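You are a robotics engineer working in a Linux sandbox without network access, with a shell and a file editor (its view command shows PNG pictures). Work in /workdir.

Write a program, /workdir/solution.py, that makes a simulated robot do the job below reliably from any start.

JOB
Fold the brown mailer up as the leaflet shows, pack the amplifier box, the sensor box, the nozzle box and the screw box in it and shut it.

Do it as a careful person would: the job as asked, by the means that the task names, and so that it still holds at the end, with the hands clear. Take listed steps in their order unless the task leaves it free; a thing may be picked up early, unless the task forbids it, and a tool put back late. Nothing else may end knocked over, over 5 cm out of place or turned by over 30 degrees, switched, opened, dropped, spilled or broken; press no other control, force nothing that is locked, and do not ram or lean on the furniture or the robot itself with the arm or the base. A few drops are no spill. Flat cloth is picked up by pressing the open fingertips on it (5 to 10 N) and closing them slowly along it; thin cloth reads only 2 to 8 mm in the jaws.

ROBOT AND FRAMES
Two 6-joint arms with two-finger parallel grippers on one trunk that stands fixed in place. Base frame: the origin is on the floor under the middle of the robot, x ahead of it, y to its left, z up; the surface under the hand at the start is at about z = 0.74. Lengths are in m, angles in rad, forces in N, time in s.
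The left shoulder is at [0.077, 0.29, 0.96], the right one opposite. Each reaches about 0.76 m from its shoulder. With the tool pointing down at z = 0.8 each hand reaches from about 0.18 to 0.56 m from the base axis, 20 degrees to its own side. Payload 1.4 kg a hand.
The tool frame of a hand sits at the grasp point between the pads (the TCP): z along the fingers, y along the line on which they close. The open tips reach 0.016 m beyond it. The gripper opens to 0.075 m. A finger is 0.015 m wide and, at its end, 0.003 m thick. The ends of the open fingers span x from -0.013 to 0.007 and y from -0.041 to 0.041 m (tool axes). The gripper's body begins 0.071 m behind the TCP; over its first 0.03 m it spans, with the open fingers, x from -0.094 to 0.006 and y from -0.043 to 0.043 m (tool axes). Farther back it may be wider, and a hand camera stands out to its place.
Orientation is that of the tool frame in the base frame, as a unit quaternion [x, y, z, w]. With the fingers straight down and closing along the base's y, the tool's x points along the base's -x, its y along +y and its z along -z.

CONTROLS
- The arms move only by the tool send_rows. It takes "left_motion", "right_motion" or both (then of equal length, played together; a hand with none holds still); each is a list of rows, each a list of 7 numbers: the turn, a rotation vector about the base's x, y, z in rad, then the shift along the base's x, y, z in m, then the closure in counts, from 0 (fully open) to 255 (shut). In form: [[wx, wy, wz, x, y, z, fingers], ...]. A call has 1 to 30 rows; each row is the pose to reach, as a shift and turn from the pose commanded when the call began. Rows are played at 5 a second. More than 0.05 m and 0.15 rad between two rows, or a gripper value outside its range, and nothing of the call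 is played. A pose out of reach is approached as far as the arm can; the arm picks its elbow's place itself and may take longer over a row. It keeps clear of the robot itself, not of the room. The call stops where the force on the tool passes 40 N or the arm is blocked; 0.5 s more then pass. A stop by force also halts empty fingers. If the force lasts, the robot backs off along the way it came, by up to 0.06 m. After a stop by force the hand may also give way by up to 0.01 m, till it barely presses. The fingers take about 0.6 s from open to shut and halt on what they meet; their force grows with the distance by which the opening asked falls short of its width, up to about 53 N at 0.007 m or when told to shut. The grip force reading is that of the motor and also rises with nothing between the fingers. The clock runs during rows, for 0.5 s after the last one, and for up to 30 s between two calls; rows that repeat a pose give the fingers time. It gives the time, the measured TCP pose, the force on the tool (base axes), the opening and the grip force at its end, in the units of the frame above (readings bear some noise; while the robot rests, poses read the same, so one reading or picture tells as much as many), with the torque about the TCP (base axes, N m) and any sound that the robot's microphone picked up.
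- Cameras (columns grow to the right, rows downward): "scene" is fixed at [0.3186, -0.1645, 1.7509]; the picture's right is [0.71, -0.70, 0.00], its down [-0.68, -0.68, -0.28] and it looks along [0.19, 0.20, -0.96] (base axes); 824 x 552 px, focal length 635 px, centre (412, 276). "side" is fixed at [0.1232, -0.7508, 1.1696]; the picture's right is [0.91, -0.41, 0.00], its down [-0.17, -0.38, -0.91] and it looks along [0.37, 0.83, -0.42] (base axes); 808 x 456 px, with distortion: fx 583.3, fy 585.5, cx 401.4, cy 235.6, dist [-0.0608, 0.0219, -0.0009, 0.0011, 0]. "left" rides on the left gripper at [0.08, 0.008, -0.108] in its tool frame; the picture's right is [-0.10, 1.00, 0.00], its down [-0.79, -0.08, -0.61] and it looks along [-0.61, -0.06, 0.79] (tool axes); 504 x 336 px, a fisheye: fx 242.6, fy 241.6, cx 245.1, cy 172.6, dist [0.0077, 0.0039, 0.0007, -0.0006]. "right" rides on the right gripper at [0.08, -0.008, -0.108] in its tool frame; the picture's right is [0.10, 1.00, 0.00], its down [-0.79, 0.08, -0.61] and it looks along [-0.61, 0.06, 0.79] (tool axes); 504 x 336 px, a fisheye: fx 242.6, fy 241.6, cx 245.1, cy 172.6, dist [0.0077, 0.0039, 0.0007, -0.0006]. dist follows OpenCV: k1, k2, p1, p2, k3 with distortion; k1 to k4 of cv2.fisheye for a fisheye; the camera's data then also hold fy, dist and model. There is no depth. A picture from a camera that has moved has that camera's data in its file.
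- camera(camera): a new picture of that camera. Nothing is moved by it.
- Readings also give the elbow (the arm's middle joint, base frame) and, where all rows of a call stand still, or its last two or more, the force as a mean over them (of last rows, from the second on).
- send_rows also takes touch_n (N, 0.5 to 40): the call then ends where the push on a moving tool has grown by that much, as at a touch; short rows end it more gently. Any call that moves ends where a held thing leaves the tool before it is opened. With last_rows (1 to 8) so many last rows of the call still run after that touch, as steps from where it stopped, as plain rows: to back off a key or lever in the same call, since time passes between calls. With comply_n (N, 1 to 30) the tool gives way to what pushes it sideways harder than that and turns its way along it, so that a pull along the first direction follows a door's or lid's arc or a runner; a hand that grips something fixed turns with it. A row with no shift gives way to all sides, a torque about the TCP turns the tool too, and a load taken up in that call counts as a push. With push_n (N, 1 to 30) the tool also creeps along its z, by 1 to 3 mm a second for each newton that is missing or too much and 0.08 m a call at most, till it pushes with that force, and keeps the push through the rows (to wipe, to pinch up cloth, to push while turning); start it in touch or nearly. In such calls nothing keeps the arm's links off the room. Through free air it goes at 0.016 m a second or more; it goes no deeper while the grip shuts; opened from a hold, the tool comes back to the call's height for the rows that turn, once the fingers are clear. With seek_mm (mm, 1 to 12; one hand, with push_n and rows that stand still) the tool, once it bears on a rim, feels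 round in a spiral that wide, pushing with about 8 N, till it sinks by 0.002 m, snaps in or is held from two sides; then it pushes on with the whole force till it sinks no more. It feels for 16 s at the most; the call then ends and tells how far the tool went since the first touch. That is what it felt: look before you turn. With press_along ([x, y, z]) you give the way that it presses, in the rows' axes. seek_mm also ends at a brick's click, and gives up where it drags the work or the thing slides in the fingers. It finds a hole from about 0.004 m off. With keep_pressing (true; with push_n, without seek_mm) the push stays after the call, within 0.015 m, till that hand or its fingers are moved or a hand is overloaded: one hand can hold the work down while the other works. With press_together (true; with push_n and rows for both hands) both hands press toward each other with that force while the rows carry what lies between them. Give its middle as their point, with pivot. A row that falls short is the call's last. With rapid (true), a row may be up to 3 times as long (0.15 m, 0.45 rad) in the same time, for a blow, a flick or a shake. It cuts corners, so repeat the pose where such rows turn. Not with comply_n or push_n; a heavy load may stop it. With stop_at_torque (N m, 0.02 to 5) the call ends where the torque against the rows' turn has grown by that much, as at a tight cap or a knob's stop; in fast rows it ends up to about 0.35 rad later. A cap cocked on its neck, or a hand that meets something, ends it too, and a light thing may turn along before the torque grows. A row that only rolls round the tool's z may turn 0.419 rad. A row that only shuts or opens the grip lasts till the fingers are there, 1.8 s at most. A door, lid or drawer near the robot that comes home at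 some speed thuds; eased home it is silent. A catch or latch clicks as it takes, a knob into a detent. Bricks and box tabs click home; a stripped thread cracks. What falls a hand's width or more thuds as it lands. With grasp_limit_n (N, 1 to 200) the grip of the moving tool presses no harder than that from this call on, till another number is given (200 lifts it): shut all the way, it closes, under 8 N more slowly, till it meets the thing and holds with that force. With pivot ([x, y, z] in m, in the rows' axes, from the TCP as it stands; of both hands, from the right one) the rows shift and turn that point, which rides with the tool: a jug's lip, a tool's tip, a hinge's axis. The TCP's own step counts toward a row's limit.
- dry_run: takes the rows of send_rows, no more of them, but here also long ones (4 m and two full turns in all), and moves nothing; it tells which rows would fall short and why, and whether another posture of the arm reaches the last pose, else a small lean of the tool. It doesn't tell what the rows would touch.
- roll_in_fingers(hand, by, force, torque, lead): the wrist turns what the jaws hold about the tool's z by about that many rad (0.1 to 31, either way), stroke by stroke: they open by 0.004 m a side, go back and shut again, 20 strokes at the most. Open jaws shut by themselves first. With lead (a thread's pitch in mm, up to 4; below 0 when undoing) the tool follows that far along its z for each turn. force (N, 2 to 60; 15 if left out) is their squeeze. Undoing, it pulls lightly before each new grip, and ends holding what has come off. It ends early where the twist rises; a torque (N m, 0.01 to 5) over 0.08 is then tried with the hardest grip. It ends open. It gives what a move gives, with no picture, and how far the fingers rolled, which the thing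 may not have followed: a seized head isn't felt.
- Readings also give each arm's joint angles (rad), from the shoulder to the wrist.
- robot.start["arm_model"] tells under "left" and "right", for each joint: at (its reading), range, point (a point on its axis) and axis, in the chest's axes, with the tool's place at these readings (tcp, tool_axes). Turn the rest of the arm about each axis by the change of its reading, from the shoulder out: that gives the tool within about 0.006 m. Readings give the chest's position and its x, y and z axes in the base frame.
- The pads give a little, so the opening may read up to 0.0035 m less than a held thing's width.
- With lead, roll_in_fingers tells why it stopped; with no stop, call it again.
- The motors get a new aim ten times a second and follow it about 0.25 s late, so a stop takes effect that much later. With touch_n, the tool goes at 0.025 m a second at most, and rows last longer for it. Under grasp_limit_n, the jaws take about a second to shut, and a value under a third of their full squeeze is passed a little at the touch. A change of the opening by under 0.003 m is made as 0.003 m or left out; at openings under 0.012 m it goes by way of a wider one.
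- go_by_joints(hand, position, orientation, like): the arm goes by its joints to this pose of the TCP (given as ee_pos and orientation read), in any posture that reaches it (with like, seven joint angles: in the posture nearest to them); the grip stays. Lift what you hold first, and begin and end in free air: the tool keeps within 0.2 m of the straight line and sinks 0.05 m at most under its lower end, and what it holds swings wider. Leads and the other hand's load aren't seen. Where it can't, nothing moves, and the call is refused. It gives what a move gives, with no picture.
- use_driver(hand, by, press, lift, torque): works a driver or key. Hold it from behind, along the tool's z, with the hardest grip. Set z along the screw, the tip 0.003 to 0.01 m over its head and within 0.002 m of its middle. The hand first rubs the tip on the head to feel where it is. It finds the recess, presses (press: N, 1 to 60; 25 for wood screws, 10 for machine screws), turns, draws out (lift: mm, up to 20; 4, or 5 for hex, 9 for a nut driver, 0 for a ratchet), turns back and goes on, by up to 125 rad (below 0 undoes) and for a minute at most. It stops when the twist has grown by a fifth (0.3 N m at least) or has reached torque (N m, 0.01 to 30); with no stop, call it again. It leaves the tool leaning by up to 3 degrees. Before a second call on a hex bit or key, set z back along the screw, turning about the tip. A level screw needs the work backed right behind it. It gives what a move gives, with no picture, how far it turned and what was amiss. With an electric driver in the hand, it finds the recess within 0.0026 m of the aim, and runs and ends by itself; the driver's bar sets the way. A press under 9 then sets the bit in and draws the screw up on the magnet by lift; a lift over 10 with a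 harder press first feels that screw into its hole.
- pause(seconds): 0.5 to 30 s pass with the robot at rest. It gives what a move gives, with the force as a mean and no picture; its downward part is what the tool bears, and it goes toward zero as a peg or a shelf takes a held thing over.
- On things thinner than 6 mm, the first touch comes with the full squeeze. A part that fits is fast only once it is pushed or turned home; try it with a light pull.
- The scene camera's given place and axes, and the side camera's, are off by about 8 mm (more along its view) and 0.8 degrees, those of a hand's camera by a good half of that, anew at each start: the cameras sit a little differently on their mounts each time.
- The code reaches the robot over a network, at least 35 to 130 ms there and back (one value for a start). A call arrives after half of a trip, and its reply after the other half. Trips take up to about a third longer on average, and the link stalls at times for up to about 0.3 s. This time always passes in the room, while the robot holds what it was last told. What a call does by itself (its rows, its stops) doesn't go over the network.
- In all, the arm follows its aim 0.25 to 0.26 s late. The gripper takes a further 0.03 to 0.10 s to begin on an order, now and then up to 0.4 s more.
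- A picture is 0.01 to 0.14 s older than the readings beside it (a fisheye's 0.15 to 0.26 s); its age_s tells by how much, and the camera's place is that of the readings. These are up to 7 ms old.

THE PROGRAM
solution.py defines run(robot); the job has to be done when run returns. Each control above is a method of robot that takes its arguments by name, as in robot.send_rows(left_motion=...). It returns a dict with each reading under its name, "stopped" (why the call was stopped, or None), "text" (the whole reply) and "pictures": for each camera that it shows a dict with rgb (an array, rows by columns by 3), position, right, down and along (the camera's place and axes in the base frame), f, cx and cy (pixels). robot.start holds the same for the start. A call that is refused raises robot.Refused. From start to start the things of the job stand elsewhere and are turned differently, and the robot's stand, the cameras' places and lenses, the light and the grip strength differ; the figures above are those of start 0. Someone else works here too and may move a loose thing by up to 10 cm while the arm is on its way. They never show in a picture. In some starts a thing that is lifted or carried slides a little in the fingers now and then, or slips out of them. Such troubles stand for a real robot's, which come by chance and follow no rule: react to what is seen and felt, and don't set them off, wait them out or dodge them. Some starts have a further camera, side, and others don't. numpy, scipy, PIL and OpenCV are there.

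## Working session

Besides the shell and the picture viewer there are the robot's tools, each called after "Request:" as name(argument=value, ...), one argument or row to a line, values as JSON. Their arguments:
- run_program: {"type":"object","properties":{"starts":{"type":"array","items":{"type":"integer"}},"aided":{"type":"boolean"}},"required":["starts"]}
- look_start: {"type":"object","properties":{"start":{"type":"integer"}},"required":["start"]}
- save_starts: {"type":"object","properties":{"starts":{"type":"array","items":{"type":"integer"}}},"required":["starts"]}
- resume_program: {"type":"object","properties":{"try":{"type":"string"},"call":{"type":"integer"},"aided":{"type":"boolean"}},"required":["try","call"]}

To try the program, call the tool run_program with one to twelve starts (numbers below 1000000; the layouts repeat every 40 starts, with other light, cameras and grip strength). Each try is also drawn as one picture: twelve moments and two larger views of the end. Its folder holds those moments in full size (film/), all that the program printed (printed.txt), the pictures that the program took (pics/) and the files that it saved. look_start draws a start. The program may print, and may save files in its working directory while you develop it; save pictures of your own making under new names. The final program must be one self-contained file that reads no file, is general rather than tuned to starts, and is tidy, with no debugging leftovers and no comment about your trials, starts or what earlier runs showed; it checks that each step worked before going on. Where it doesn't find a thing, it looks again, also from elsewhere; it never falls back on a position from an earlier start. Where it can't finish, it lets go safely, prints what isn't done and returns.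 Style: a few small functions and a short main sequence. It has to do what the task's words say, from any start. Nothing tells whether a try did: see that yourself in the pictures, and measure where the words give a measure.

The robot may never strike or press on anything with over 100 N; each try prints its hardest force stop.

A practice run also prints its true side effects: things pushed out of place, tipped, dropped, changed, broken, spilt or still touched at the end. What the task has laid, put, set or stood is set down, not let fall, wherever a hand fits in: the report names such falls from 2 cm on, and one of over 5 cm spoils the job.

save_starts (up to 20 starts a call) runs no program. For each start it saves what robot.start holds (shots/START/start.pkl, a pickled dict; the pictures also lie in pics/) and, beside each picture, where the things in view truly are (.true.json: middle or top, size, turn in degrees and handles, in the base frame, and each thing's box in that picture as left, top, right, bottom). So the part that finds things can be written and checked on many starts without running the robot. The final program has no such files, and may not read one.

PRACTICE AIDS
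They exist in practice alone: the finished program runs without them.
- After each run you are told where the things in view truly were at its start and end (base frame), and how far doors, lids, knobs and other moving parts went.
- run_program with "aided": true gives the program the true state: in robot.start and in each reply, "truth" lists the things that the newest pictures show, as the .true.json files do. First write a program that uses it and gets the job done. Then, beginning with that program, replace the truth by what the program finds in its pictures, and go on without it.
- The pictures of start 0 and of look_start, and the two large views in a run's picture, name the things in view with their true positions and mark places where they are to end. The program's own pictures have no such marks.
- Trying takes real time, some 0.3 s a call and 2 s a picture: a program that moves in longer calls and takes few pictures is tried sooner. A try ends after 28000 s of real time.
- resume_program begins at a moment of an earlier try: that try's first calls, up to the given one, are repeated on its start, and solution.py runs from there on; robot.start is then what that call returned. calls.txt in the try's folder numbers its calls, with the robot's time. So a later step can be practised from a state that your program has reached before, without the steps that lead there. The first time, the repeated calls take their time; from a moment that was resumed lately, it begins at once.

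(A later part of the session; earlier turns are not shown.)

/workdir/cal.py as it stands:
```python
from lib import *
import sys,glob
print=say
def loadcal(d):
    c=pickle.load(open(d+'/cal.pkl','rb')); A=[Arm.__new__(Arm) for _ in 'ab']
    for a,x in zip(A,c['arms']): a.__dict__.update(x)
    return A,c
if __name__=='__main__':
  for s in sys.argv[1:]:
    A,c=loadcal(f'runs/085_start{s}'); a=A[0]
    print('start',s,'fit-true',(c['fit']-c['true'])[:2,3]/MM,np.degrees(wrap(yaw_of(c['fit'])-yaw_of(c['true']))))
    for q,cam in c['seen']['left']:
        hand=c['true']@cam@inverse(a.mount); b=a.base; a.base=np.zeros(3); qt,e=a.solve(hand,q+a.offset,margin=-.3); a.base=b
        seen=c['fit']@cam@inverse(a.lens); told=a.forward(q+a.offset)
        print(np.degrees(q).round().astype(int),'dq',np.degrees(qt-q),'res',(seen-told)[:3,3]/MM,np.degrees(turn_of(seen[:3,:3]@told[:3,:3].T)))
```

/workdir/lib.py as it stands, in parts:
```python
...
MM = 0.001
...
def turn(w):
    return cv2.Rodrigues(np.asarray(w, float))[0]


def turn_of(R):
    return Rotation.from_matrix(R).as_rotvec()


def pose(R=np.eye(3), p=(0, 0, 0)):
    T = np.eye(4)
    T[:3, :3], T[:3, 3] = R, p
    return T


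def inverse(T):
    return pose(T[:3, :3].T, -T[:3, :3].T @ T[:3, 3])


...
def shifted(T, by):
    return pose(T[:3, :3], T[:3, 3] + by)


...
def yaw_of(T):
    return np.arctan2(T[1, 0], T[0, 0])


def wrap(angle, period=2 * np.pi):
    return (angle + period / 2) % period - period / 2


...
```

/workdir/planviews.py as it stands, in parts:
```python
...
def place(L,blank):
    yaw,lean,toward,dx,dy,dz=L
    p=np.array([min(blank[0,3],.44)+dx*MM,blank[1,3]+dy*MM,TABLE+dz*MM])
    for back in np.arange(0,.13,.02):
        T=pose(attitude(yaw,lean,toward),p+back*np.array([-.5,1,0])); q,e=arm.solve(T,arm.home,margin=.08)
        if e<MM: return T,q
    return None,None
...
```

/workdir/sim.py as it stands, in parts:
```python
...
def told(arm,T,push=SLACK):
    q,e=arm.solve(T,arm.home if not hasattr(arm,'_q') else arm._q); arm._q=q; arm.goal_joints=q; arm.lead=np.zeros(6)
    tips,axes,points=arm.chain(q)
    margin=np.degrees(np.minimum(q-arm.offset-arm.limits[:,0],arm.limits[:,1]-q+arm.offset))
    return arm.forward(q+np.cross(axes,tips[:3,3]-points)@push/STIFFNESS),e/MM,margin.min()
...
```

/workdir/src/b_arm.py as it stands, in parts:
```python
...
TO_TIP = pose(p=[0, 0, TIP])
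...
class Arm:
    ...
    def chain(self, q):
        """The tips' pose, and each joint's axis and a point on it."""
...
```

Request:
run_program(
  starts=[0,2,3,5,7,9],
  aided=true,
)

```text
start 0: the program ran to its end; ended at 81 s after 92 calls; force stops 0; side effects: none; picture: runs/087_start0/film.png
truly, at the start (base frame, m): brown mailer middle [0.438, 0.002, 0.741], turned -85.0 degrees; amplifier box middle [0.579, 0.292, 0.749], turned 9.0 degrees; brown mailer inside top [0.442, 0.002, 0.743], turned -85.0 degrees; sensor box middle [0.473, 0.335, 0.749], turned 78.0 degrees; nozzle box middle [0.476, -0.351, 0.749], turned 4.0 degrees; screw box middle [0.606, -0.188, 0.749], turned -160.0 degrees; brown mailer left front ear middle [0.346, 0.107, 0.741], turned to -0.0 degrees (shut 90.0, open 0.0); brown mailer left wall top middle [0.423, 0.156, 0.741], turned to 0.0 degrees (shut 90.0, open 0.0); brown mailer left outer wall middle [0.426, 0.124, 0.741], turned to -0.0 degrees (shut 90.0, open 0.0); brown mailer left inner wall middle [0.42, 0.187, 0.741], turned to 0.0 degrees (shut 90.0, open 0.0); brown mailer right front ear middle [0.367, -0.119, 0.741], turned to -0.0 degrees (shut 90.0, open 0.0); brown mailer front wall middle [0.355, -0.006, 0.741], turned to 0.0 degrees (shut 90.0, open 0.0); brown mailer right outer wall middle [0.449, -0.12, 0.741], turned to -0.0 degrees (shut 90.0, open 0.0); brown mailer right wall top middle [0.452, -0.153, 0.741], turned to 0.0 degrees (shut 90.0, open 0.0); brown mailer right inner wall middle [0.455, -0.184, 0.741], turned to 0.0 degrees (shut 90.0, open 0.0); brown mailer left back ear middle [0.508, 0.122, 0.741], turned to 0.0 degrees (shut 90.0, open 0.0)
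truly, at the end (base frame, m): brown mailer middle [0.438, 0.002, 0.741], turned -85.0 degrees; amplifier box middle [0.579, 0.292, 0.749], turned 9.0 degrees; brown mailer inside top [0.442, 0.002, 0.743], turned -85.0 degrees; sensor box middle [0.473, 0.335, 0.749], turned 78.0 degrees; nozzle box middle [0.476, -0.351, 0.749], turned 4.0 degrees; screw box middle [0.606, -0.188, 0.749], turned -160.0 degrees; spare lead coupler middle [0.288, 0.798, 0.807], turned 0.0 degrees; brown mailer left inner wall middle [0.42, 0.187, 0.741], turned to 0.0 degrees (shut 90.0, open 0.0); brown mailer right inner wall middle [0.455, -0.184, 0.741], turned to 0.0 degrees (shut 90.0, open 0.0); spare lead coupler middle [0.228, 0.816, 0.807], turned 0.0 degrees; brown mailer right front ear middle [0.367, -0.119, 0.741], turned to -0.0 degrees (shut 90.0, open 0.0); brown mailer left wall top middle [0.423, 0.156, 0.741], turned to 0.0 degrees (shut 90.0, open 0.0); brown mailer right wall top middle [0.452, -0.153, 0.741], turned to 0.0 degrees (shut 90.0, open 0.0); brown mailer left front ear middle [0.346, 0.107, 0.741], turned to -0.0 degrees (shut 90.0, open 0.0); brown mailer left outer wall middle [0.426, 0.124, 0.741], turned to -0.0 degrees (shut 90.0, open 0.0); blue t-shirt middle [0.528, -0.652, 0.73], its own corners (two of the hem, then the upper outer ends) [[0.605, -0.468, 0.722], [0.677, -0.543, 0.722], [0.504, -0.652, 0.733], [0.558, -0.668, 0.729]], the middle of its top edge [0.734, -0.765, 0.732], 29% lying open
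truly, parts that move: brown mailer left front ear turns from 90 (shut) to 0 (open) degrees: -0 at the start, -0 to -0 on the way, -0 at the end; brown mailer left wall top turns from 90 (shut) to 0 (open) degrees: 0 at the start, 0 to 0 on the way, 0 at the end; brown mailer left outer wall turns from 90 (shut) to 0 (open) degrees: -0 at the start, -0 to -0 on the way, -0 at the end; brown mailer left inner wall turns from 90 (shut) to 0 (open) degrees: 0 at the start, 0 to 0 on the way, 0 at the end; brown mailer right front ear turns from 90 (shut) to 0 (open) degrees: -0 at the start, -0 to -0 on the way, -0 at the end; brown mailer front wall turns from 90 (shut) to 0 (open) degrees: 0 at the start, 0 to 0 on the way, 0 at the end; brown mailer right outer wall turns from 90 (shut) to 0 (open) degrees: -0 at the start, -0 to -0 on the way, -0 at the end; brown mailer right wall top turns from 90 (shut) to 0 (open) degrees: 0 at the start, 0 to 0 on the way, 0 at the end
END table [ 311.  -447.1] offsets [array([ 1.9,  0.2, -0.1, -3.5, -0.3,  3.5]), array([-2. ,  0.1,  0.2,  1.9,  1.5,  0.8])]
real 166

start 2: the program ran to its end; ended at 68 s after 80 calls; force stops 0; side effects: none; picture: runs/087_start2/film.png
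truly, at the start (base frame, m): brown mailer middle [0.478, -0.105, 0.741], turned -112.0 degrees; amplifier box middle [0.376, 0.179, 0.749], turned -30.0 degrees; brown mailer inside top [0.482, -0.106, 0.743], turned -112.0 degrees; sensor box middle [0.502, 0.184, 0.749], turned -179.0 degrees; nozzle box middle [0.515, -0.444, 0.749], turned 46.0 degrees; screw box middle [0.642, -0.398, 0.749], turned -166.0 degrees; brown mailer right inner wall middle [0.407, -0.277, 0.741], turned to 0.0 degrees (shut 90.0, open 0.0); brown mailer right front ear middle [0.36, -0.179, 0.741], turned to -0.0 degrees (shut 90.0, open 0.0); brown mailer right wall top middle [0.419, -0.248, 0.741], turned to 0.0 degrees (shut 90.0, open 0.0); brown mailer left front ear middle [0.446, 0.031, 0.741], turned to -0.0 degrees (shut 90.0, open 0.0); brown mailer right outer wall middle [0.432, -0.218, 0.741], turned to -0.0 degrees (shut 90.0, open 0.0); brown mailer front wall middle [0.402, -0.073, 0.741], turned to 0.0 degrees (shut 90.0, open 0.0); brown mailer right back ear middle [0.51, -0.241, 0.741], turned to 0.0 degrees (shut 90.0, open 0.0); brown mailer left outer wall middle [0.525, 0.008, 0.741], turned to -0.0 degrees (shut 90.0, open 0.0); brown mailer left wall top middle [0.538, 0.038, 0.741], turned to 0.0 degrees (shut 90.0, open 0.0); brown mailer left inner wall middle [0.55, 0.068, 0.741], turned to 0.0 degrees (shut 90.0, open 0.0)
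truly, at the end (base frame, m): brown mailer middle [0.478, -0.105, 0.741], turned -112.0 degrees; amplifier box middle [0.376, 0.179, 0.749], turned -30.0 degrees; brown mailer inside top [0.482, -0.106, 0.743], turned -112.0 degrees; sensor box middle [0.502, 0.184, 0.749], turned -179.0 degrees; nozzle box middle [0.515, -0.444, 0.749], turned 46.0 degrees; screw box middle [0.642, -0.398, 0.749], turned -166.0 degrees; brown mailer right inner wall middle [0.407, -0.277, 0.741], turned to 0.0 degrees (shut 90.0, open 0.0); brown mailer right wall top middle [0.419, -0.248, 0.741], turned to 0.0 degrees (shut 90.0, open 0.0); brown mailer right front ear middle [0.36, -0.179, 0.741], turned to -0.0 degrees (shut 90.0, open 0.0); brown mailer right outer wall middle [0.432, -0.218, 0.741], turned to -0.0 degrees (shut 90.0, open 0.0); brown mailer right back ear middle [0.51, -0.241, 0.741], turned to 0.0 degrees (shut 90.0, open 0.0)
truly, parts that move: brown mailer right inner wall turns from 90 (shut) to 0 (open) degrees: 0 at the start, 0 to 0 on the way, 0 at the end; brown mailer right front ear turns from 90 (shut) to 0 (open) degrees: -0 at the start, -0 to -0 on the way, -0 at the end; brown mailer right wall top turns from 90 (shut) to 0 (open) degrees: 0 at the start, 0 to 0 on the way, 0 at the end; brown mailer left front ear turns from 90 (shut) to 0 (open) degrees: -0 at the start, -0 to -0 on the way, -0 at the end; brown mailer right outer wall turns from 90 (shut) to 0 (open) degrees: -0 at the start, -0 to -0 on the way, -0 at the end; brown mailer front wall turns from 90 (shut) to 0 (open) degrees: 0 at the start, 0 to 0 on the way, 0 at the end; brown mailer right back ear turns from 90 (shut) to 0 (open) degrees: 0 at the start, 0 to 0 on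 the way, 0 at the end; brown mailer left outer wall turns from 90 (shut) to 0 (open) degrees: -0 at the start, -0 to -0 on the way, -0 at the end
END table [ 302.3 -538.3] offsets [array([ 0.4,  0.1,  0.5, -2.8, -0.4,  2.2]), array([ 0.2, -0. ,  0.1, -0.2,  2.6,  0. ])]
real 136

start 3: the program ran to its end; ended at 71 s after 84 calls; force stops 0; side effects: none; picture: runs/087_start3/film.png
truly, at the start (base frame, m): brown mailer middle [0.37, 0.06, 0.741], turned -101.0 degrees; amplifier box middle [0.54, 0.353, 0.749], turned 74.0 degrees; brown mailer inside top [0.374, 0.06, 0.743], turned -101.0 degrees; sensor box middle [0.427, 0.378, 0.749], turned -149.0 degrees; nozzle box middle [0.456, -0.18, 0.749], turned 13.0 degrees; screw box middle [0.587, -0.23, 0.749], turned -46.0 degrees; brown mailer right inner wall middle [0.333, -0.122, 0.741], turned to 0.0 degrees (shut 90.0, open 0.0); brown mailer right wall top middle [0.339, -0.091, 0.741], turned to 0.0 degrees (shut 90.0, open 0.0); brown mailer right outer wall middle [0.346, -0.06, 0.741], turned to -0.0 degrees (shut 90.0, open 0.0); brown mailer right front ear middle [0.268, -0.035, 0.741], turned to -0.0 degrees (shut 90.0, open 0.0); brown mailer right back ear middle [0.428, -0.067, 0.741], turned to 0.0 degrees (shut 90.0, open 0.0); brown mailer front wall middle [0.289, 0.077, 0.741], turned to 0.0 degrees (shut 90.0, open 0.0); brown mailer right lid wing middle [0.511, -0.073, 0.741], turned to 0.0 degrees (shut 90.0, open 0.0); brown mailer back wall middle [0.452, 0.044, 0.741], turned to -0.0 degrees (shut 90.0, open 0.0); brown mailer lid middle [0.531, 0.028, 0.741], turned to -0.0 degrees (shut 90.0, open 0.0); spare lead coupler middle [0.238, 0.898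, 0.807], turned 0.0 degrees
truly, at the end (base frame, m): brown mailer middle [0.37, 0.06, 0.741], turned -101.0 degrees; amplifier box middle [0.54, 0.353, 0.749], turned 74.0 degrees; brown mailer inside top [0.374, 0.06, 0.743], turned -101.0 degrees; sensor box middle [0.427, 0.378, 0.749], turned -149.0 degrees; nozzle box middle [0.456, -0.18, 0.749], turned 13.0 degrees; screw box middle [0.587, -0.23, 0.749], turned -46.0 degrees; brown mailer left inner wall middle [0.407, 0.243, 0.741], turned to 0.0 degrees (shut 90.0, open 0.0); brown mailer left front ear middle [0.313, 0.188, 0.741], turned to -0.0 degrees (shut 90.0, open 0.0); brown mailer left wall top middle [0.401, 0.212, 0.741], turned to 0.0 degrees (shut 90.0, open 0.0); blue t-shirt middle [0.478, -0.552, 0.73], its own corners (two of the hem, then the upper outer ends) [[0.555, -0.368, 0.722], [0.627, -0.443, 0.722], [0.454, -0.552, 0.733], [0.508, -0.568, 0.729]], the middle of its top edge [0.684, -0.665, 0.732], 29% lying open; brown mailer left outer wall middle [0.394, 0.181, 0.741], turned to -0.0 degrees (shut 90.0, open 0.0); brown mailer right inner wall middle [0.333, -0.122, 0.741], turned to 0.0 degrees (shut 90.0, open 0.0); brown mailer front wall middle [0.289, 0.077, 0.741], turned to 0.0 degrees (shut 90.0, open 0.0); brown mailer right wall top middle [0.339, -0.091, 0.741], turned to 0.0 degrees (shut 90.0, open 0.0); brown mailer left back ear middle [0.473, 0.156, 0.741], turned to 0.0 degrees (shut 90.0, open 0.0); brown mailer right outer wall middle [0.346, -0.06, 0.741], turned to -0.0 degrees (shut 90.0, open 0.0)
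truly, parts that move: brown mailer right inner wall turns from 90 (shut) to 0 (open) degrees: 0 at the start, 0 to 0 on the way, 0 at the end; brown mailer right wall top turns from 90 (shut) to 0 (open) degrees: 0 at the start, 0 to 0 on the way, 0 at the end; brown mailer right outer wall turns from 90 (shut) to 0 (open) degrees: -0 at the start, -0 to -0 on the way, -0 at the end; brown mailer right front ear turns from 90 (shut) to 0 (open) degrees: -0 at the start, -0 to -0 on the way, -0 at the end; brown mailer right back ear turns from 90 (shut) to 0 (open) degrees: 0 at the start, 0 to 0 on the way, 0 at the end; brown mailer front wall turns from 90 (shut) to 0 (open) degrees: 0 at the start, 0 to 0 on the way, 0 at the end; brown mailer right lid wing turns from 90 (shut) to 0 (open) degrees: 0 at the start, 0 to 0 on the way, 0 at the end; brown mailer back wall turns from 90 (shut) to 0 (open) degrees: -0 at the start, -0 to -0 on the way, -0 at the end
END table [ 235.9 -326.5] offsets [array([-1.2,  0.2, -0.1,  2.7, -2.7,  3. ]), array([ 0.2,  0.3, -0.3,  2.7,  0.9, -0.7])]
real 158

start 5: the program ran to its end; ended at 66 s after 80 calls; force stops 0; side effects: none; picture: runs/087_start5/film.png
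truly, at the start (base frame, m): brown mailer middle [0.441, 0.105, 0.741], turned -81.0 degrees; amplifier box middle [0.408, 0.383, 0.749], turned -136.0 degrees; brown mailer inside top [0.445, 0.106, 0.743], turned -81.0 degrees; sensor box middle [0.601, 0.347, 0.749], turned 151.0 degrees; nozzle box middle [0.371, -0.279, 0.749], turned 158.0 degrees; screw box middle [0.52, -0.232, 0.749], turned -37.0 degrees; brown mailer left front ear middle [0.343, 0.205, 0.741], turned to -0.0 degrees (shut 90.0, open 0.0); brown mailer left wall top middle [0.418, 0.259, 0.741], turned to 0.0 degrees (shut 90.0, open 0.0); brown mailer left outer wall middle [0.423, 0.227, 0.741], turned to -0.0 degrees (shut 90.0, open 0.0); brown mailer left inner wall middle [0.413, 0.29, 0.741], turned to 0.0 degrees (shut 90.0, open 0.0); brown mailer left back ear middle [0.505, 0.23, 0.741], turned to 0.0 degrees (shut 90.0, open 0.0); brown mailer front wall middle [0.359, 0.093, 0.741], turned to 0.0 degrees (shut 90.0, open 0.0); brown mailer right front ear middle [0.378, -0.019, 0.741], turned to -0.0 degrees (shut 90.0, open 0.0); brown mailer right inner wall middle [0.469, -0.079, 0.741], turned to 0.0 degrees (shut 90.0, open 0.0); brown mailer right wall top middle [0.465, -0.048, 0.741], turned to 0.0 degrees (shut 90.0, open 0.0); brown mailer back wall middle [0.523, 0.118, 0.741], turned to -0.0 degrees (shut 90.0, open 0.0)
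truly, at the end (base frame, m): brown mailer middle [0.441, 0.105, 0.741], turned -81.0 degrees; amplifier box middle [0.408, 0.383, 0.749], turned -136.0 degrees; brown mailer inside top [0.445, 0.106, 0.743], turned -81.0 degrees; sensor box middle [0.601, 0.347, 0.749], turned 151.0 degrees; nozzle box middle [0.371, -0.279, 0.749], turned 158.0 degrees; screw box middle [0.52, -0.232, 0.749], turned -37.0 degrees; brown mailer left inner wall middle [0.413, 0.29, 0.741], turned to 0.0 degrees (shut 90.0, open 0.0); brown mailer left wall top middle [0.418, 0.259, 0.741], turned to 0.0 degrees (shut 90.0, open 0.0); brown mailer left front ear middle [0.343, 0.205, 0.741], turned to -0.0 degrees (shut 90.0, open 0.0); brown mailer left outer wall middle [0.423, 0.227, 0.741], turned to -0.0 degrees (shut 90.0, open 0.0); brown mailer left back ear middle [0.505, 0.23, 0.741], turned to 0.0 degrees (shut 90.0, open 0.0); blue t-shirt middle [0.528, -0.602, 0.73], its own corners (two of the hem, then the upper outer ends) [[0.605, -0.418, 0.722], [0.677, -0.493, 0.722], [0.504, -0.602, 0.733], [0.558, -0.618, 0.729]], the middle of its top edge [0.734, -0.715, 0.732], 29% lying open; brown mailer front wall middle [0.359, 0.093, 0.741], turned to 0.0 degrees (shut 90.0, open 0.0)
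truly, parts that move: brown mailer left front ear turns from 90 (shut) to 0 (open) degrees: -0 at the start, -0 to -0 on the way, -0 at the end; brown mailer left wall top turns from 90 (shut) to 0 (open) degrees: 0 at the start, 0 to 0 on the way, 0 at the end; brown mailer left outer wall turns from 90 (shut) to 0 (open) degrees: -0 at the start, -0 to -0 on the way, -0 at the end; brown mailer left inner wall turns from 90 (shut) to 0 (open) degrees: 0 at the start, 0 to 0 on the way, 0 at the end; brown mailer left back ear turns from 90 (shut) to 0 (open) degrees: 0 at the start, 0 to 0 on the way, 0 at the end; brown mailer front wall turns from 90 (shut) to 0 (open) degrees: 0 at the start, 0 to 0 on the way, 0 at the end; brown mailer right front ear turns from 90 (shut) to 0 (open) degrees: -0 at the start, -0 to -0 on the way, -0 at the end; brown mailer right inner wall turns from 90 (shut) to 0 (open) degrees: 0 at the start, 0 to 0 on the way, 0 at the end
END table [ 311.4 -384.9] offsets [array([ 0.1,  0. , -0.3, -3.3, -1.9, -1.3]), array([-1.3,  0.7, -0.4, -1.3, -0.9,  0.5])]
real 163

start 7: the program ran to its end; ended at 66 s after 80 calls; force stops 0; side effects: none; picture: runs/087_start7/film.png
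truly, at the start (base frame, m): brown mailer middle [0.446, -0.116, 0.741], turned 36.0 degrees; amplifier box middle [0.421, 0.236, 0.749], turned -22.0 degrees; brown mailer inside top [0.443, -0.113, 0.743], turned 36.0 degrees; sensor box middle [0.529, 0.197, 0.749], turned 61.0 degrees; nozzle box middle [0.491, -0.365, 0.749], turned 10.0 degrees; screw box middle [0.447, -0.46, 0.749], turned 72.0 degrees; brown mailer tuck flap middle [0.303, 0.08, 0.741], turned to -0.0 degrees (shut 90.0, open 0.0); brown mailer lid middle [0.349, 0.017, 0.741], turned to -0.0 degrees (shut 90.0, open 0.0); brown mailer right lid wing middle [0.432, 0.078, 0.741], turned to 0.0 degrees (shut 90.0, open 0.0); brown mailer left lid wing middle [0.265, -0.043, 0.741], turned to 0.0 degrees (shut 90.0, open 0.0); brown mailer back wall middle [0.397, -0.049, 0.741], turned to -0.0 degrees (shut 90.0, open 0.0); brown mailer left wall top middle [0.32, -0.207, 0.741], turned to -0.0 degrees (shut 90.0, open 0.0); brown mailer left inner wall middle [0.294, -0.226, 0.741], turned to -0.0 degrees (shut 90.0, open 0.0); brown mailer left outer wall middle [0.346, -0.188, 0.741], turned to -0.0 degrees (shut 90.0, open 0.0); brown mailer left back ear middle [0.306, -0.117, 0.741], turned to 0.0 degrees (shut 90.0, open 0.0); brown mailer right back ear middle [0.49, 0.016, 0.741], turned to 0.0 degrees (shut 90.0, open 0.0)
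truly, at the end (base frame, m): brown mailer middle [0.446, -0.116, 0.741], turned 36.0 degrees; amplifier box middle [0.421, 0.236, 0.749], turned -22.0 degrees; brown mailer inside top [0.443, -0.113, 0.743], turned 36.0 degrees; sensor box middle [0.529, 0.197, 0.749], turned 61.0 degrees; nozzle box middle [0.491, -0.365, 0.749], turned 10.0 degrees; screw box middle [0.447, -0.46, 0.749], turned 72.0 degrees; spare lead coupler middle [0.288, 0.698, 0.807], turned 0.0 degrees; brown mailer left inner wall middle [0.294, -0.226, 0.741], turned to -0.0 degrees (shut 90.0, open 0.0); spare lead coupler middle [0.228, 0.716, 0.807], turned 0.0 degrees; brown mailer left wall top middle [0.32, -0.207, 0.741], turned to -0.0 degrees (shut 90.0, open 0.0); brown mailer left front ear middle [0.401, -0.249, 0.741], turned to -0.0 degrees (shut 90.0, open 0.0); spare lead plug middle [0.103, 0.716, 0.816], turned 0.0 degrees; spare lead plug middle [0.063, 0.698, 0.816], turned 0.0 degrees; brown mailer left outer wall middle [0.346, -0.188, 0.741], turned to -0.0 degrees (shut 90.0, open 0.0); brown mailer left back ear middle [0.306, -0.117, 0.741], turned to 0.0 degrees (shut 90.0, open 0.0); brown mailer front wall middle [0.494, -0.183, 0.741], turned to 0.0 degrees (shut 90.0, open 0.0)
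truly, parts that move: brown mailer tuck flap turns from 90 (shut) to 0 (open) degrees: -0 at the start, -0 to -0 on the way, -0 at the end; brown mailer lid turns from 90 (shut) to 0 (open) degrees: -0 at the start, -0 to -0 on the way, -0 at the end; brown mailer right lid wing turns from 90 (shut) to 0 (open) degrees: 0 at the start, 0 to 0 on the way, 0 at the end; brown mailer left lid wing turns from 90 (shut) to 0 (open) degrees: 0 at the start, 0 to 0 on the way, 0 at the end; brown mailer back wall turns from 90 (shut) to 0 (open) degrees: -0 at the start, -0 to -0 on the way, -0 at the end; brown mailer left wall top turns from 90 (shut) to 0 (open) degrees: -0 at the start, -0 to -0 on the way, -0 at the end; brown mailer left inner wall turns from 90 (shut) to 0 (open) degrees: -0 at the start, -0 to -0 on the way, -0 at the end; brown mailer left outer wall turns from 90 (shut) to 0 (open) degrees: -0 at the start, -0 to -0 on the way, -0 at the end
END table [ 301.6 -530.7] offsets [array([-0.7,  0.7, -0.1,  0.7,  0.3, -0.7]), array([ 0.5, -0.7,  1.2, -1.6,  0.1,  1.6])]
real 157

start 9: the program ran to its end; ended at 79 s after 92 calls; force stops 0; side effects: none; picture: runs/087_start9/film.png
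truly, at the start (base frame, m): brown mailer middle [0.452, 0.032, 0.741], turned -122.0 degrees; amplifier box middle [0.361, 0.265, 0.749], turned 174.0 degrees; brown mailer inside top [0.456, 0.03, 0.743], turned -122.0 degrees; sensor box middle [0.575, 0.402, 0.749], turned 61.0 degrees; nozzle box middle [0.421, -0.225, 0.749], turned 111.0 degrees; screw box middle [0.538, -0.285, 0.749], turned 148.0 degrees; brown mailer front wall middle [0.382, 0.075, 0.741], turned to 0.0 degrees (shut 90.0, open 0.0); brown mailer left front ear middle [0.442, 0.171, 0.741], turned to -0.0 degrees (shut 90.0, open 0.0); brown mailer right front ear middle [0.323, -0.022, 0.741], turned to -0.0 degrees (shut 90.0, open 0.0); brown mailer left outer wall middle [0.516, 0.136, 0.741], turned to -0.0 degrees (shut 90.0, open 0.0); brown mailer right outer wall middle [0.388, -0.072, 0.741], turned to -0.0 degrees (shut 90.0, open 0.0); brown mailer left wall top middle [0.533, 0.164, 0.741], turned to 0.0 degrees (shut 90.0, open 0.0); brown mailer right wall top middle [0.371, -0.1, 0.741], turned to 0.0 degrees (shut 90.0, open 0.0); brown mailer left inner wall middle [0.55, 0.191, 0.741], turned to 0.0 degrees (shut 90.0, open 0.0); brown mailer back wall middle [0.523, -0.012, 0.741], turned to -0.0 degrees (shut 90.0, open 0.0); brown mailer right inner wall middle [0.354, -0.127, 0.741], turned to 0.0 degrees (shut 90.0, open 0.0)
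truly, at the end (base frame, m): brown mailer middle [0.452, 0.032, 0.741], turned -122.0 degrees; amplifier box middle [0.361, 0.265, 0.749], turned 174.0 degrees; brown mailer inside top [0.456, 0.03, 0.743], turned -122.0 degrees; sensor box middle [0.575, 0.402, 0.749], turned 61.0 degrees; nozzle box middle [0.421, -0.225, 0.749], turned 111.0 degrees; screw box middle [0.538, -0.285, 0.749], turned 148.0 degrees; brown mailer left front ear middle [0.442, 0.171, 0.741], turned to -0.0 degrees (shut 90.0, open 0.0); brown mailer right inner wall middle [0.354, -0.127, 0.741], turned to 0.0 degrees (shut 90.0, open 0.0); blue t-shirt middle [0.528, -0.602, 0.73], its own corners (two of the hem, then the upper outer ends) [[0.605, -0.418, 0.722], [0.677, -0.493, 0.722], [0.504, -0.602, 0.733], [0.558, -0.618, 0.729]], the middle of its top edge [0.734, -0.715, 0.732], 29% lying open; brown mailer right wall top middle [0.371, -0.1, 0.741], turned to 0.0 degrees (shut 90.0, open 0.0); brown mailer front wall middle [0.382, 0.075, 0.741], turned to 0.0 degrees (shut 90.0, open 0.0); spare lead coupler middle [0.288, 0.848, 0.807], turned 0.0 degrees
truly, parts that move: brown mailer front wall turns from 90 (shut) to 0 (open) degrees: 0 at the start, 0 to 0 on the way, 0 at the end; brown mailer left front ear turns from 90 (shut) to 0 (open) degrees: -0 at the start, -0 to -0 on the way, -0 at the end; brown mailer right front ear turns from 90 (shut) to 0 (open) degrees: -0 at the start, -0 to -0 on the way, -0 at the end; brown mailer left outer wall turns from 90 (shut) to 0 (open) degrees: -0 at the start, -0 to -0 on the way, -0 at the end; brown mailer right outer wall turns from 90 (shut) to 0 (open) degrees: -0 at the start, -0 to -0 on the way, -0 at the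 end; brown mailer left wall top turns from 90 (shut) to 0 (open) degrees: 0 at the start, 0 to 0 on the way, 0 at the end; brown mailer right wall top turns from 90 (shut) to 0 (open) degrees: 0 at the start, 0 to 0 on the way, 0 at the end; brown mailer left inner wall turns from 90 (shut) to 0 (open) degrees: 0 at the start, 0 to 0 on the way, 0 at the end
END table [ 296.  -372.1] offsets [array([-1.1,  0.3, -0.3,  3.5,  0. ,  0.9]), array([ 1.3,  0. ,  0.1, -0.1,  1.8,  1.1])]
real 181
```

```bash
cd /workdir; cat src/f_look.py src/k_main.py
```

```text
# ---------------------------------------------------------------- finding things

SIZES = {"amplifier": (84, 36), "sensor": (56, 38), "nozzle": (72, 28), "screw": (46, 34)}
COLOURS = {"amplifier": (175, 172, 168), "nozzle": (190, 155, 55), "screw": (50, 110, 65), "sensor": (45, 80, 145)}
GREY, BROWN, LABEL, PRINT = (118, 122, 128), (115, 88, 60), (190, 188, 184), (150, 148, 145)
BOX_HEIGHT = 0.018
TABLE_SIZE = np.array([0.445, 0.85])
SQUARE = np.array([(1, 1), (1, -1), (-1, -1), (-1, 1)]) / 2


def box_picture(name, ground, yaw, foot, cell):
    """How a box looks in a plan of its top, in which its foot appears shifted."""
    size = MM * np.array(SIZES[name])
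    half = int((np.linalg.norm(size) / 2 + 0.004) / cell)
    picture = np.full((4 * (2 * half + 1),) * 2 + (3,), ground, np.uint8)
    top, label, text = (SQUARE * size * share @ turn([0, 0, yaw])[:2, :2].T for share in (1, 0.84, (0.7, 0.58)))
    for corners, colour in ((np.r_[top, top + foot], 0.65 * np.array(COLOURS[name])), (top, COLOURS[name]),
                            (label, LABEL), (text, PRINT)):
        hull = cv2.convexHull(np.int32(16 * (4 * (corners[:, ::-1] / cell + half) + 1.5)))
        cv2.fillConvexPoly(picture, hull, tuple(map(float, colour)), shift=4)
    return cv2.resize(picture, None, fx=0.25, fy=0.25, interpolation=cv2.INTER_AREA).astype(np.float32)


def tints(rgb):
    """Brightness and two colour differences, on a scale on which the light only adds a constant."""
    return np.log(cv2.GaussianBlur(rgb, (0, 0), 0.7) + 8) @ np.float32([[0.3, 0.7, -0.6], [0.3, 0, 1.2], [0.3, -0.7, -0.6]])


def match_box(view, name, ground, low, high, cell, yaws):
    """The pose in a rectangle of the table at which the picture looks most like a box, and how much so."""
    xs, ys = (np.arange(a - 0.05, b + 0.05, cell) for a, b in zip(low, high))
    plan = tints(view.plan(view.rgb, xs, ys, TABLE + BOX_HEIGHT).astype(np.float32))
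    sight = view.T[:3, 3] - np.r_[np.add(low, high) / 2, TABLE]
    best = -1, None
    for yaw in yaws:
        picture = box_picture(name, ground, yaw, BOX_HEIGHT * sight[:2] / sight[2], cell)
        near = cv2.dilate(np.uint8((picture != ground).any(2)), np.ones((2 * round(0.004 / cell) + 1,) * 2))
        scores = cv2.matchTemplate(plan, tints(picture), cv2.TM_CCOEFF_NORMED, mask=near if ground == BROWN else None)
        _, score, _, (j, i) = cv2.minMaxLoc(np.nan_to_num(scores, posinf=0))
        if score > best[0]:
            best = score, flat(xs[i + len(picture) // 2], ys[j + len(picture) // 2], yaw)
    return best


def find_box(view, name, low, high, ground=GREY):
    """A box's pose and how well it is seen."""
    _, box = match_box(view, name, ground, low, high, 0.003, np.radians(np.arange(0, 180, 10)))
    return match_box(view, name, ground, box[:2, 3] - 0.005, box[:2, 3] + 0.005, MM,
                     yaw_of(box) + np.radians(np.arange(-12, 13, 1.5)))


def rises(grey):
    """How much a plan's brightness rises at each of its rows."""
    rise = np.clip(np.log(grey[4:] + 4) - np.log(grey[:-4] + 4), -0.5, 0.5)
    return np.pad((rise * (grey[4:] * grey[:-4] > 0)).mean(1), 2)


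def find_table(grey, view, blank):
    """The table's part before the leaflet, as its near right and its far left corner."""
    cell, (x, y) = 0.002, blank[:2, 3]
    deep, wide = np.int32(np.round(TABLE_SIZE / cell))
    xs = x + np.arange(-0.3, TABLE_SIZE[0], cell)
    edge, foot = (rises(view.plan(grey, xs, y + np.arange(-half, half, cell))) for half in (0.38, 0.15))
    near = xs[np.argmax(edge[:-deep] + 0.3 * foot[deep:])]
    ys = y + np.arange(-0.6, 0.6, cell)
    sides = rises(view.plan(grey, near + np.arange(0.03, 0.55, cell), ys).T)
    right = ys[np.argmax(sides[:-wide] - sides[wide:])]
    return np.array([near, right]), np.array([near, right]) + TABLE_SIZE


def cover(view, solids, zoom=1):
    """The pixels that these convex solids hide."""
    mask = np.zeros(np.multiply(view.grey.shape, zoom), np.uint8)
    pixels = np.int32(16 * np.clip(zoom * view.project(np.concatenate(solids)) - 0.5, -5000, 5000))
    for corners in np.split(pixels, np.cumsum([len(solid) for solid in solids])[:-1]):
        cv2.fillConvexPoly(mask, cv2.convexHull(corners), 1, shift=4)
    return mask


def filled(card):
    """Count what is enclosed by card as card."""
    outlines, _ = cv2.findContours(np.uint8(card > 0), cv2.RETR_EXTERNAL, cv2.CHAIN_APPROX_SIMPLE)
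    inside = cv2.drawContours(np.zeros(card.shape, np.uint8), outlines, -1, 1, cv2.FILLED)
    return np.where(cv2.erode(inside, np.ones((5, 5))), 1, card)


def fit_mailer(view, card, expected, first):
    """Shift, turn and bend the expected mailer till it covers the card in the picture and nothing else.
    Returns how well it does so, and the mailer."""
    ears = [name for name in PANELS if "ear" in name[0]]
    names = ["back", "lid"] + ears
    names += [name for name in PANELS if name not in names and name != "floor"]
    if expected.angles["inner", 1] and expected.angles["inner", -1]:
        names = ["back", "lid", "flap", ("wing", 1), ("wing", -1)]
    cost = np.array([1, 1, 2] + [0.3 if name in ears else {"lid": 1.5, "back": 10}.get(name, 4) for name in names])
    moves = list(np.eye(len(cost)))
    moves.insert(5, moves[3] - moves[4])
    card = cv2.resize(card, None, fx=2, fy=2)

    def shape(x):
        return Mailer(expected.place @ pose(turn([0, 0, x[2] / 150]), [x[0] * MM, x[1] * MM, 0]),
                      expected.angles | {name: expected.angles[name] + by for name, by in zip(names, x[3:])})

    def score(x):
        solids = shape(x).solids()
        if min(solid[:, 2].min() for solid in solids) < TABLE - 0.0015:
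            return -np.inf
        mask = cover(view, solids, 2)
        return cv2.mean(card, mask)[0] * cv2.countNonZero(mask) / 4 - cost @ np.abs(x)

    x = np.zeros(len(cost))
    best = score(x)
    for count, steps in (first, (10, (12, 6, 3, 1.5)), (None, (6, 3, 1.5, 0.7))):
        for step in steps:
            before = -np.inf
            while best > before + 3:
                before = best
                for move, by in product(moves[:count], (step, -step)):
                    while (new := score(x + by * move)) > best:
                        x, best = x + by * move, new
    return best, shape(x)


class Eye:
    """The calibrated scene camera, and what it has learnt of the room from its first picture."""

    def __init__(self, hands, view, blank):
        self.hands, self.T = hands, view.T
        self.table = low, high = find_table(view.grey * self.free(view), view, blank)
        corners = (low + high + [0.2, 0]) / 2 + SQUARE * (high - low + [0.17, -0.03])
        top = cover(view, [np.c_[corners, np.full(4, TABLE)]]) > 0
        card = cover(view, Mailer(blank).solids())
        self.brown = np.median(view.brown[top & (card == 0)]), np.median(view.brown[card > 0])
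        self.dark = np.where(top, -1.0, 0.5) * np.median(view.grey[card > 0])
        drawings = np.uint8(self.card(view) > -0.3) > cv2.dilate(card, np.ones((7, 7)))
        self.plain = 1 - cv2.dilate(np.uint8(drawings), np.ones((3, 3)))

    def free(self, view):
        return 1 - cover(view, [solid for arm in self.hands.both for solid in arm.solids()])

    def card(self, view):
        """For each pixel 1 where it shows card and -1 where it does not."""
        table, card = self.brown
        return np.float32(np.clip(np.minimum(4 * (view.brown - (table + card) / 2) / (card - table),
                                             (view.grey - self.dark) / 15), -1, 1))

    def view(self, arm=None):
        if arm:
            return View(self.hands.picture(arm.name), arm.true_pose() @ arm.lens)
        return View(self.hands.picture("scene"), self.T)

    def mailer(self, place, *shapes):
        """The mailer as it lies now. The search starts from this place, with each of these sets of angles."""
        view = self.view()
        card = filled(self.card(view) * self.plain * self.free(view))
        fits = []
        for first in ((6, (4, 2)), (3, (64, 32, 16, 8, 4, 2)), (2, (64, 32, 16, 8))):
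            fits += [fit_mailer(view, card, Mailer(place, angles), first) for angles in shapes]
            score, mailer = max(fits, key=lambda fit: fit[0])
            self.quality = score / card[card > 0].sum()
            if self.quality > 0.95:
                break
        if self.quality < 0.8:
            raise Failed("the mailer does not look as it should")
        return mailer

    def boxes(self, names):
        """Where these boxes are on the table. The hands' cameras look for what the scene camera misses."""
        found, (low, high) = {}, self.table
        for arm in (None, *self.hands.both):
            if arm:
                self.hands.travel({arm: [pose(attitude(0, 5, 0), [0.42, 0.25 * arm.side, 1.0])]})
            view = self.view(arm)
            if arm:
                park(self.hands, arm)
            for name in set(names) - set(found):
                score, box = find_box(view, name, low, high + [0.1, 0])
                print('   box', name, '%.2f' % score, box[:2, 3] / MM)
                if score > 0.6:
                    found[name] = box
            if len(found) == len(names):
                break
        return found

    def packed(self, mailer, name):
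        middle, reach = mailer.place[:2, 3], np.array([0.035, 0.065])
        score, box = find_box(self.view(), name, middle - reach, middle + reach, BROWN)
        print('   packed', name, '%.2f' % score, apply(inverse(mailer.place), box[:3, 3]) / MM)
        return score > 0.62


# ---------------------------------------------------------------- the job

def work_places(eye, blank):
    """Where the mailer is folded: first with its lid to one side, then with it away from the robot."""
    (near, right), (_, left) = eye.table
    side = np.sign(blank[1, 0])
    y = np.clip([-0.06 * side, 0], right + 0.25, left - 0.25)
    return flat(np.clip(near + 0.19, 0.39, 0.44), y[0], side * np.pi / 2), flat(max(0.39, near + 0.1), y[1], 0)


def pair(name, degrees):
    return {(name, side): degrees for side in (1, -1)}


def side_wall(side):
    return {(name, side): 90 for name in ("outer", "top", "inner")}


FLAT = {}
BACK_UP = {"back": 95, "lid": -23} | pair("back ear", -44)
WALLS_UP = BACK_UP | {"front": 97} | pair("front ear", -44)
EARS_IN = {"front": 82, "back": 82, "lid": -22} | pair("front ear", 90) | pair("back ear", 90)
UPRIGHT = EARS_IN | {"front": 90, "back": 90}
OPEN_BOX = UPRIGHT | side_wall(1) | side_wall(-1)
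WINGS_IN = OPEN_BOX | pair("wing", 90)
CLOSED = WINGS_IN | {"lid": 90, "flap": 90}


def make_room(hands, eye, mailer):
    """Set aside the boxes that lie where the mailer is folded."""
    zones, moved = busy_zones(mailer.place, *eye.places), set()
    for _ in range(9):
        boxes = eye.boxes(SLOTS)
        for name in SLOTS.keys() - boxes.keys():
            raise Failed(f"the {name} box was not found")
        names = [name for name in in_the_way(hands, zones, boxes) if name not in moved]
        if not names:
            return eye.mailer(mailer.place, FLAT)
        if set_aside(hands, eye, zones, names[0], boxes):
            moved.add(names[0])
    raise Failed("the boxes could not be set aside")


def lay_sideways(hands, eye, mailer):
    place = eye.places[0]
    for _ in range(10):
        if np.less(gap(mailer.place, place), [0.018, 0.08]).all():
            return mailer
        guess = stroke(hands, mailer.place, place, eye.table[0][0] + 0.02)
        park(hands)
        mailer = eye.mailer(guess, FLAT)
    raise Failed("the blank could not be turned")


def raise_back(hands, eye, mailer):
    fold_back(hands, Mailer(mailer.place))
    mailer = eye.mailer(mailer.place, BACK_UP, FLAT)
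    if mailer.angles["back"] < 70:
        raise Failed("the back wall is not up")
    return mailer


def raise_front(hands, eye, mailer):
    shape = {name: mailer.angles[name] for name in ("back", "lid")}
    fold_front(hands, Mailer(mailer.place, shape),
               lambda m: Mailer(eye.mailer(m.place, BACK_UP | {"front": 10}).place, shape))
    mailer = eye.mailer(mailer.place, WALLS_UP, BACK_UP)
    if mailer.angles["front"] < 70:
        raise Failed("the front wall is not up")
    return mailer


def lay_upright(hands, eye, mailer):
    turn_upright(hands, mailer, eye.places[1])
    return eye.mailer(eye.places[1], WALLS_UP)


def fold_ears(hands, eye, mailer):
    shape = WALLS_UP | {"front": 82, "back": 82}
    for arm in hands.both:
        mailer = Mailer(mailer.place, EARS_IN)
        hold_floor(hands, mailer, hands.other(arm), 0.071)
        for name in EAR_ARCS:
            fold_ear(hands, mailer, arm, name)
        leave_floor(hands, mailer, hands.other(arm))
        park(hands)
        shapes = [shape | {(name, arm.side): 90 for name in names} for names in (EAR_ARCS, ["front ear"], ["back ear"], [])]
        mailer, shape = eye.mailer(mailer.place, *shapes), shapes[0]
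    return mailer


def roll_side(hands, eye, mailer, arm, before):
    holder, mailer = hands.other(arm), Mailer(mailer.place)
    hold_floor(hands, mailer, holder, 0.04)
    hands.move({holder: [along(mailer.place, 0, 4 * arm.side, -17)]})
    if not before:
        right_walls(hands, mailer, arm)
    lift_side(hands, mailer, arm)
    dbg(hands, 'lifted', (arm.name,))
    tuck_side(hands, mailer, arm)
    dbg(hands, 'tucked', (arm.name,))
    clicked = seat_wall(hands, mailer, arm)
    leave_floor(hands, mailer, holder)
    park(hands)
    mailer = eye.mailer(mailer.place, UPRIGHT | before | side_wall(arm.side), UPRIGHT | before)
    if not clicked:
        raise Failed(f"the {arm.name} wall has not clicked in")
    return mailer


def roll_right(hands, eye, mailer):
    return roll_side(hands, eye, mailer, hands.right, {})


def roll_left(hands, eye, mailer):
    return roll_side(hands, eye, mailer, hands.left, side_wall(-1))


def pack_box(hands, eye, mailer, name):
    put = False
    for _ in range(5):
        box = eye.boxes([name]).get(name)
        if box is None and not put:
            break
        if box is None or within(rectangle(mailer.place, -54, 54, 90), box[:2, 3]) > 0:
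            return mailer
        put = stow(hands, eye, mailer, name, box)
        mailer = eye.mailer(mailer.place, OPEN_BOX, OPEN_BOX | {"lid": 5})
        if eye.packed(mailer, name):
            return mailer
    raise Failed(f"the {name} box is not packed")


def pack(hands, eye, mailer):
    for name in SLOTS:
        mailer = pack_box(hands, eye, mailer, name)
    return mailer


def fold_wings(hands, eye, mailer):
    shape = {"front": 90, "back": 90, "lid": mailer.angles["back"] + mailer.angles["lid"] - 90}
    for arm in (hands.right, hands.left):
        mailer = Mailer(mailer.place, shape)
        hold_front(hands, mailer, hands.other(arm))
        bend_wing(hands, mailer, arm)
        fold_wing(hands, mailer, arm)
        leave_front(hands, mailer, hands.other(arm))
        park(hands)
        mailer = eye.mailer(mailer.place, WINGS_IN, OPEN_BOX | {("wing", -1): 90}, OPEN_BOX)
    return mailer


def shut(hands, eye, mailer):
    mailer = Mailer(mailer.place, {"front": 90, "back": 90, "lid": mailer.angles["back"] + mailer.angles["lid"] - 90})
    hold_front(hands, mailer, hands.right)
    bend_flap(hands, mailer, hands.left)
    shut_lid(hands, mailer, hands.left)
    return eye.mailer(mailer.place, CLOSED, WINGS_IN)


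STEPS = [make_room, lay_sideways, raise_back, raise_front, lay_upright, fold_ears, roll_right, roll_left, pack, fold_wings, shut]
```

```bash
cd /workdir; cat > t2.py <<'E'
from cal import *
def fit(a,seen,place,sb,sm,loss='cauchy'):
    def res(e):
        out=[e[:6]/.05,e[6:9]/sb,e[9:12]/.01,e[12:15]/sm]
        for q,cam in seen:
            hand=place@cam@inverse(a.mount)@pose(turn(e[9:12]),e[12:15]); told=shifted(a.chain(q+e[:6])[0],e[6:9])
            out+=[(hand-told)[:3,3]/.0012,turn_of(hand[:3,:3]@told[:3,:3].T)/.006]
        return np.concatenate(out)
    x=least_squares(res,np.zeros(15),loss='soft_l1').x; x=least_squares(res,x,loss=loss,f_scale=2).x
    r=res(x)[15:].reshape(-1,6); n=np.linalg.norm(r[:,:3],axis=1)*1.2
    return x,n,r
tcp=lambda T:(T@inverse(TO_TIP))[:3,3]
if __name__=='__main__':
  for s in (0,2,3,5,7,9):
    A,c=loadcal(f'runs/087_start{s}'); print('start',s,'fit-true',(c['fit']-c['true'])[:2,3]/MM,'%.1f'%np.degrees(wrap(yaw_of(c['fit'])-yaw_of(c['true']))))
    for a in A:
        x,n,r=fit(a,c['seen'][a.name],c['true'],.02,.005)
        w=x[:6]*[0,0,0,1,1,1]
        print('  ',a.name[0],'off',np.degrees(x[:6]),'base',x[6:9]/MM,'err at home',(tcp(a.chain(a.home+x[:6])[0])-tcp(a.chain(a.home)[0])+x[6:9])/MM,'wrist only',(tcp(a.chain(a.home+w)[0])-tcp(a.chain(a.home)[0]))/MM,'mount',np.degrees(x[9:12]),x[12:]/MM,'res',n.round().astype(int))
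E
python3 t2.py
```

```text
start 0 fit-true [  3.  -17.1] -1.9
   l off [ 0.2  0.2 -0.2 -3.5 -0.3  3.5] base [-15.5   7.5   1.1] err at home [-2.9 -4.5 -1. ] wrist only [ 12.5 -10.9  -2. ] mount [ 0.2 -0.1  0.1] [-0.7  1.2 -1.9] res [1 2 1 3 3 3 2 5 1 3 1 1 3 1]
   r off [-0.   0.   0.2  2.   1.5  0.8] base [ 8.2  2.5 -2.2] err at home [ 2.7 -5.4 -2.4] wrist only [-4.9 -7.2  0.7] mount [-0.   0.2 -0. ] [-0.8 -0.4 -0. ] res [1 2 1 1 2 2 2 2 1 2 1 2 2 1]
start 2 fit-true [ 4.3 -7.3] -1.0
   l off [-0.6  0.2  0.5 -2.9 -0.5  2.2] base [-12.2   0.6   1.4] err at home [-2.4 -5.  -2.9] wrist only [ 9.1 -9.9 -1.2] mount [0.4 0.  0.1] [-1.8  0.8  1.1] res [1 1 1 6 4 5 2 2 3 1 1 1]
   r off [ 1.3 -0.   0.  -0.2  2.7 -0. ] base [ 0.2 -1.3 -2.1] err at home [ 1.1 -3.4 -2.1] wrist only [ 1.3 -7.7 -0.2] mount [ 0.2 -0.   0. ] [-0.9 -0.6  0.9] res [1 2 1 0 1 5 1 1 1 1 1 1]
start 3 fit-true [-10.1  -0.5] -0.2
   l off [-1.4  0.1 -0.3  3.1 -2.7  3. ] base [ 9.   2.2 -5.2] err at home [ 0.1 -8.4 -4. ] wrist only [ -3.6 -16.9   0.5] mount [-0.1 -0.1  0.1] [-0.7  0.1  0.2] res [1 2 1 3 2 1 3 1 1 1 1 2 1]
   r off [ 0.5  0.3 -0.4  2.9  0.9 -0.7] base [12.1 -3.  -5.1] err at home [ 3.3 -9.3 -3.3] wrist only [-8.7 -9.3  1.6] mount [0.1 0.  0. ] [-1.3 -0.9  0.5] res [1 1 1 3 1 1 1 2 3 2 2 2]
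start 5 fit-true [12.4 -3.9] -1.0
   l off [-0.9  0.1 -0.3 -3.4 -1.9 -1.2] base [-17.4  -0.5   0.6] err at home [-2.  -2.5 -0.7] wrist only [13.1 -6.8 -2.1] mount [ 0.2  0.3 -0. ] [-0.7  0.1 -1. ] res [1 2 1 1 2 2 1 1 1 1 2 1]
   r off [-0.2  0.7 -0.3 -1.3 -0.9  0.5] base [-4.  -5.3  0.5] err at home [ 1.3  0.5 -2.2] wrist only [ 3.4  5.6 -0.3] mount [ 0.   0.1 -0. ] [-1.7 -0.6  0.2] res [1 1 0 4 1 3 1 2 3 2 2 1]
start 7 fit-true [-0.4  3.3] 0.3
   l off [-0.3  0.7  0.   0.6  0.4 -0.6] base [ 3.9 -0.8  1.6] err at home [ 3.7  3.9 -2.2] wrist only [-1.5  3.   0.2] mount [-0.2  0.5 -0. ] [-0.5  0.6 -1. ] res [2 2 2 3 2 3 1 2 3 2 3 2]
   r off [ 0.3 -0.8  1.  -1.5  0.2  1.6] base [-2.1 -2.  -2.1] err at home [-0.8  0.6 -3.7] wrist only [ 6.1  3.5 -1. ] mount [-0.4 -0.1 -0.1] [ 0.5 -0.3 -1.6] res [1 4 2 2 1 6 3 4 2 2 7 2]
start 9 fit-true [-6.   5.9] 1.5
   l off [ 0.4  0.1 -0.4  3.7  0.   0.8] base [14.8  4.  -5.1] err at home [ 1.9  8.8 -1.7] wrist only [-13.3   7.2   2.7] mount [-0.5  0.1  0. ] [-0.8  0.2  0.2] res [2 2 2 2 0 2 2 2 1 2 1 1 1 1]
   r off [-0.1 -0.   0.  -0.   1.9  1.1] base [-4.2  2.9 -1.9] err at home [-7.1 -1.3 -1. ] wrist only [-2.6 -3.9  0.8] mount [ 0.3 -0.5 -0. ] [-0.6 -1.1 -0.7] res [1 2 1 2 3 3 1 4 0 3 2 1 2 1]
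```

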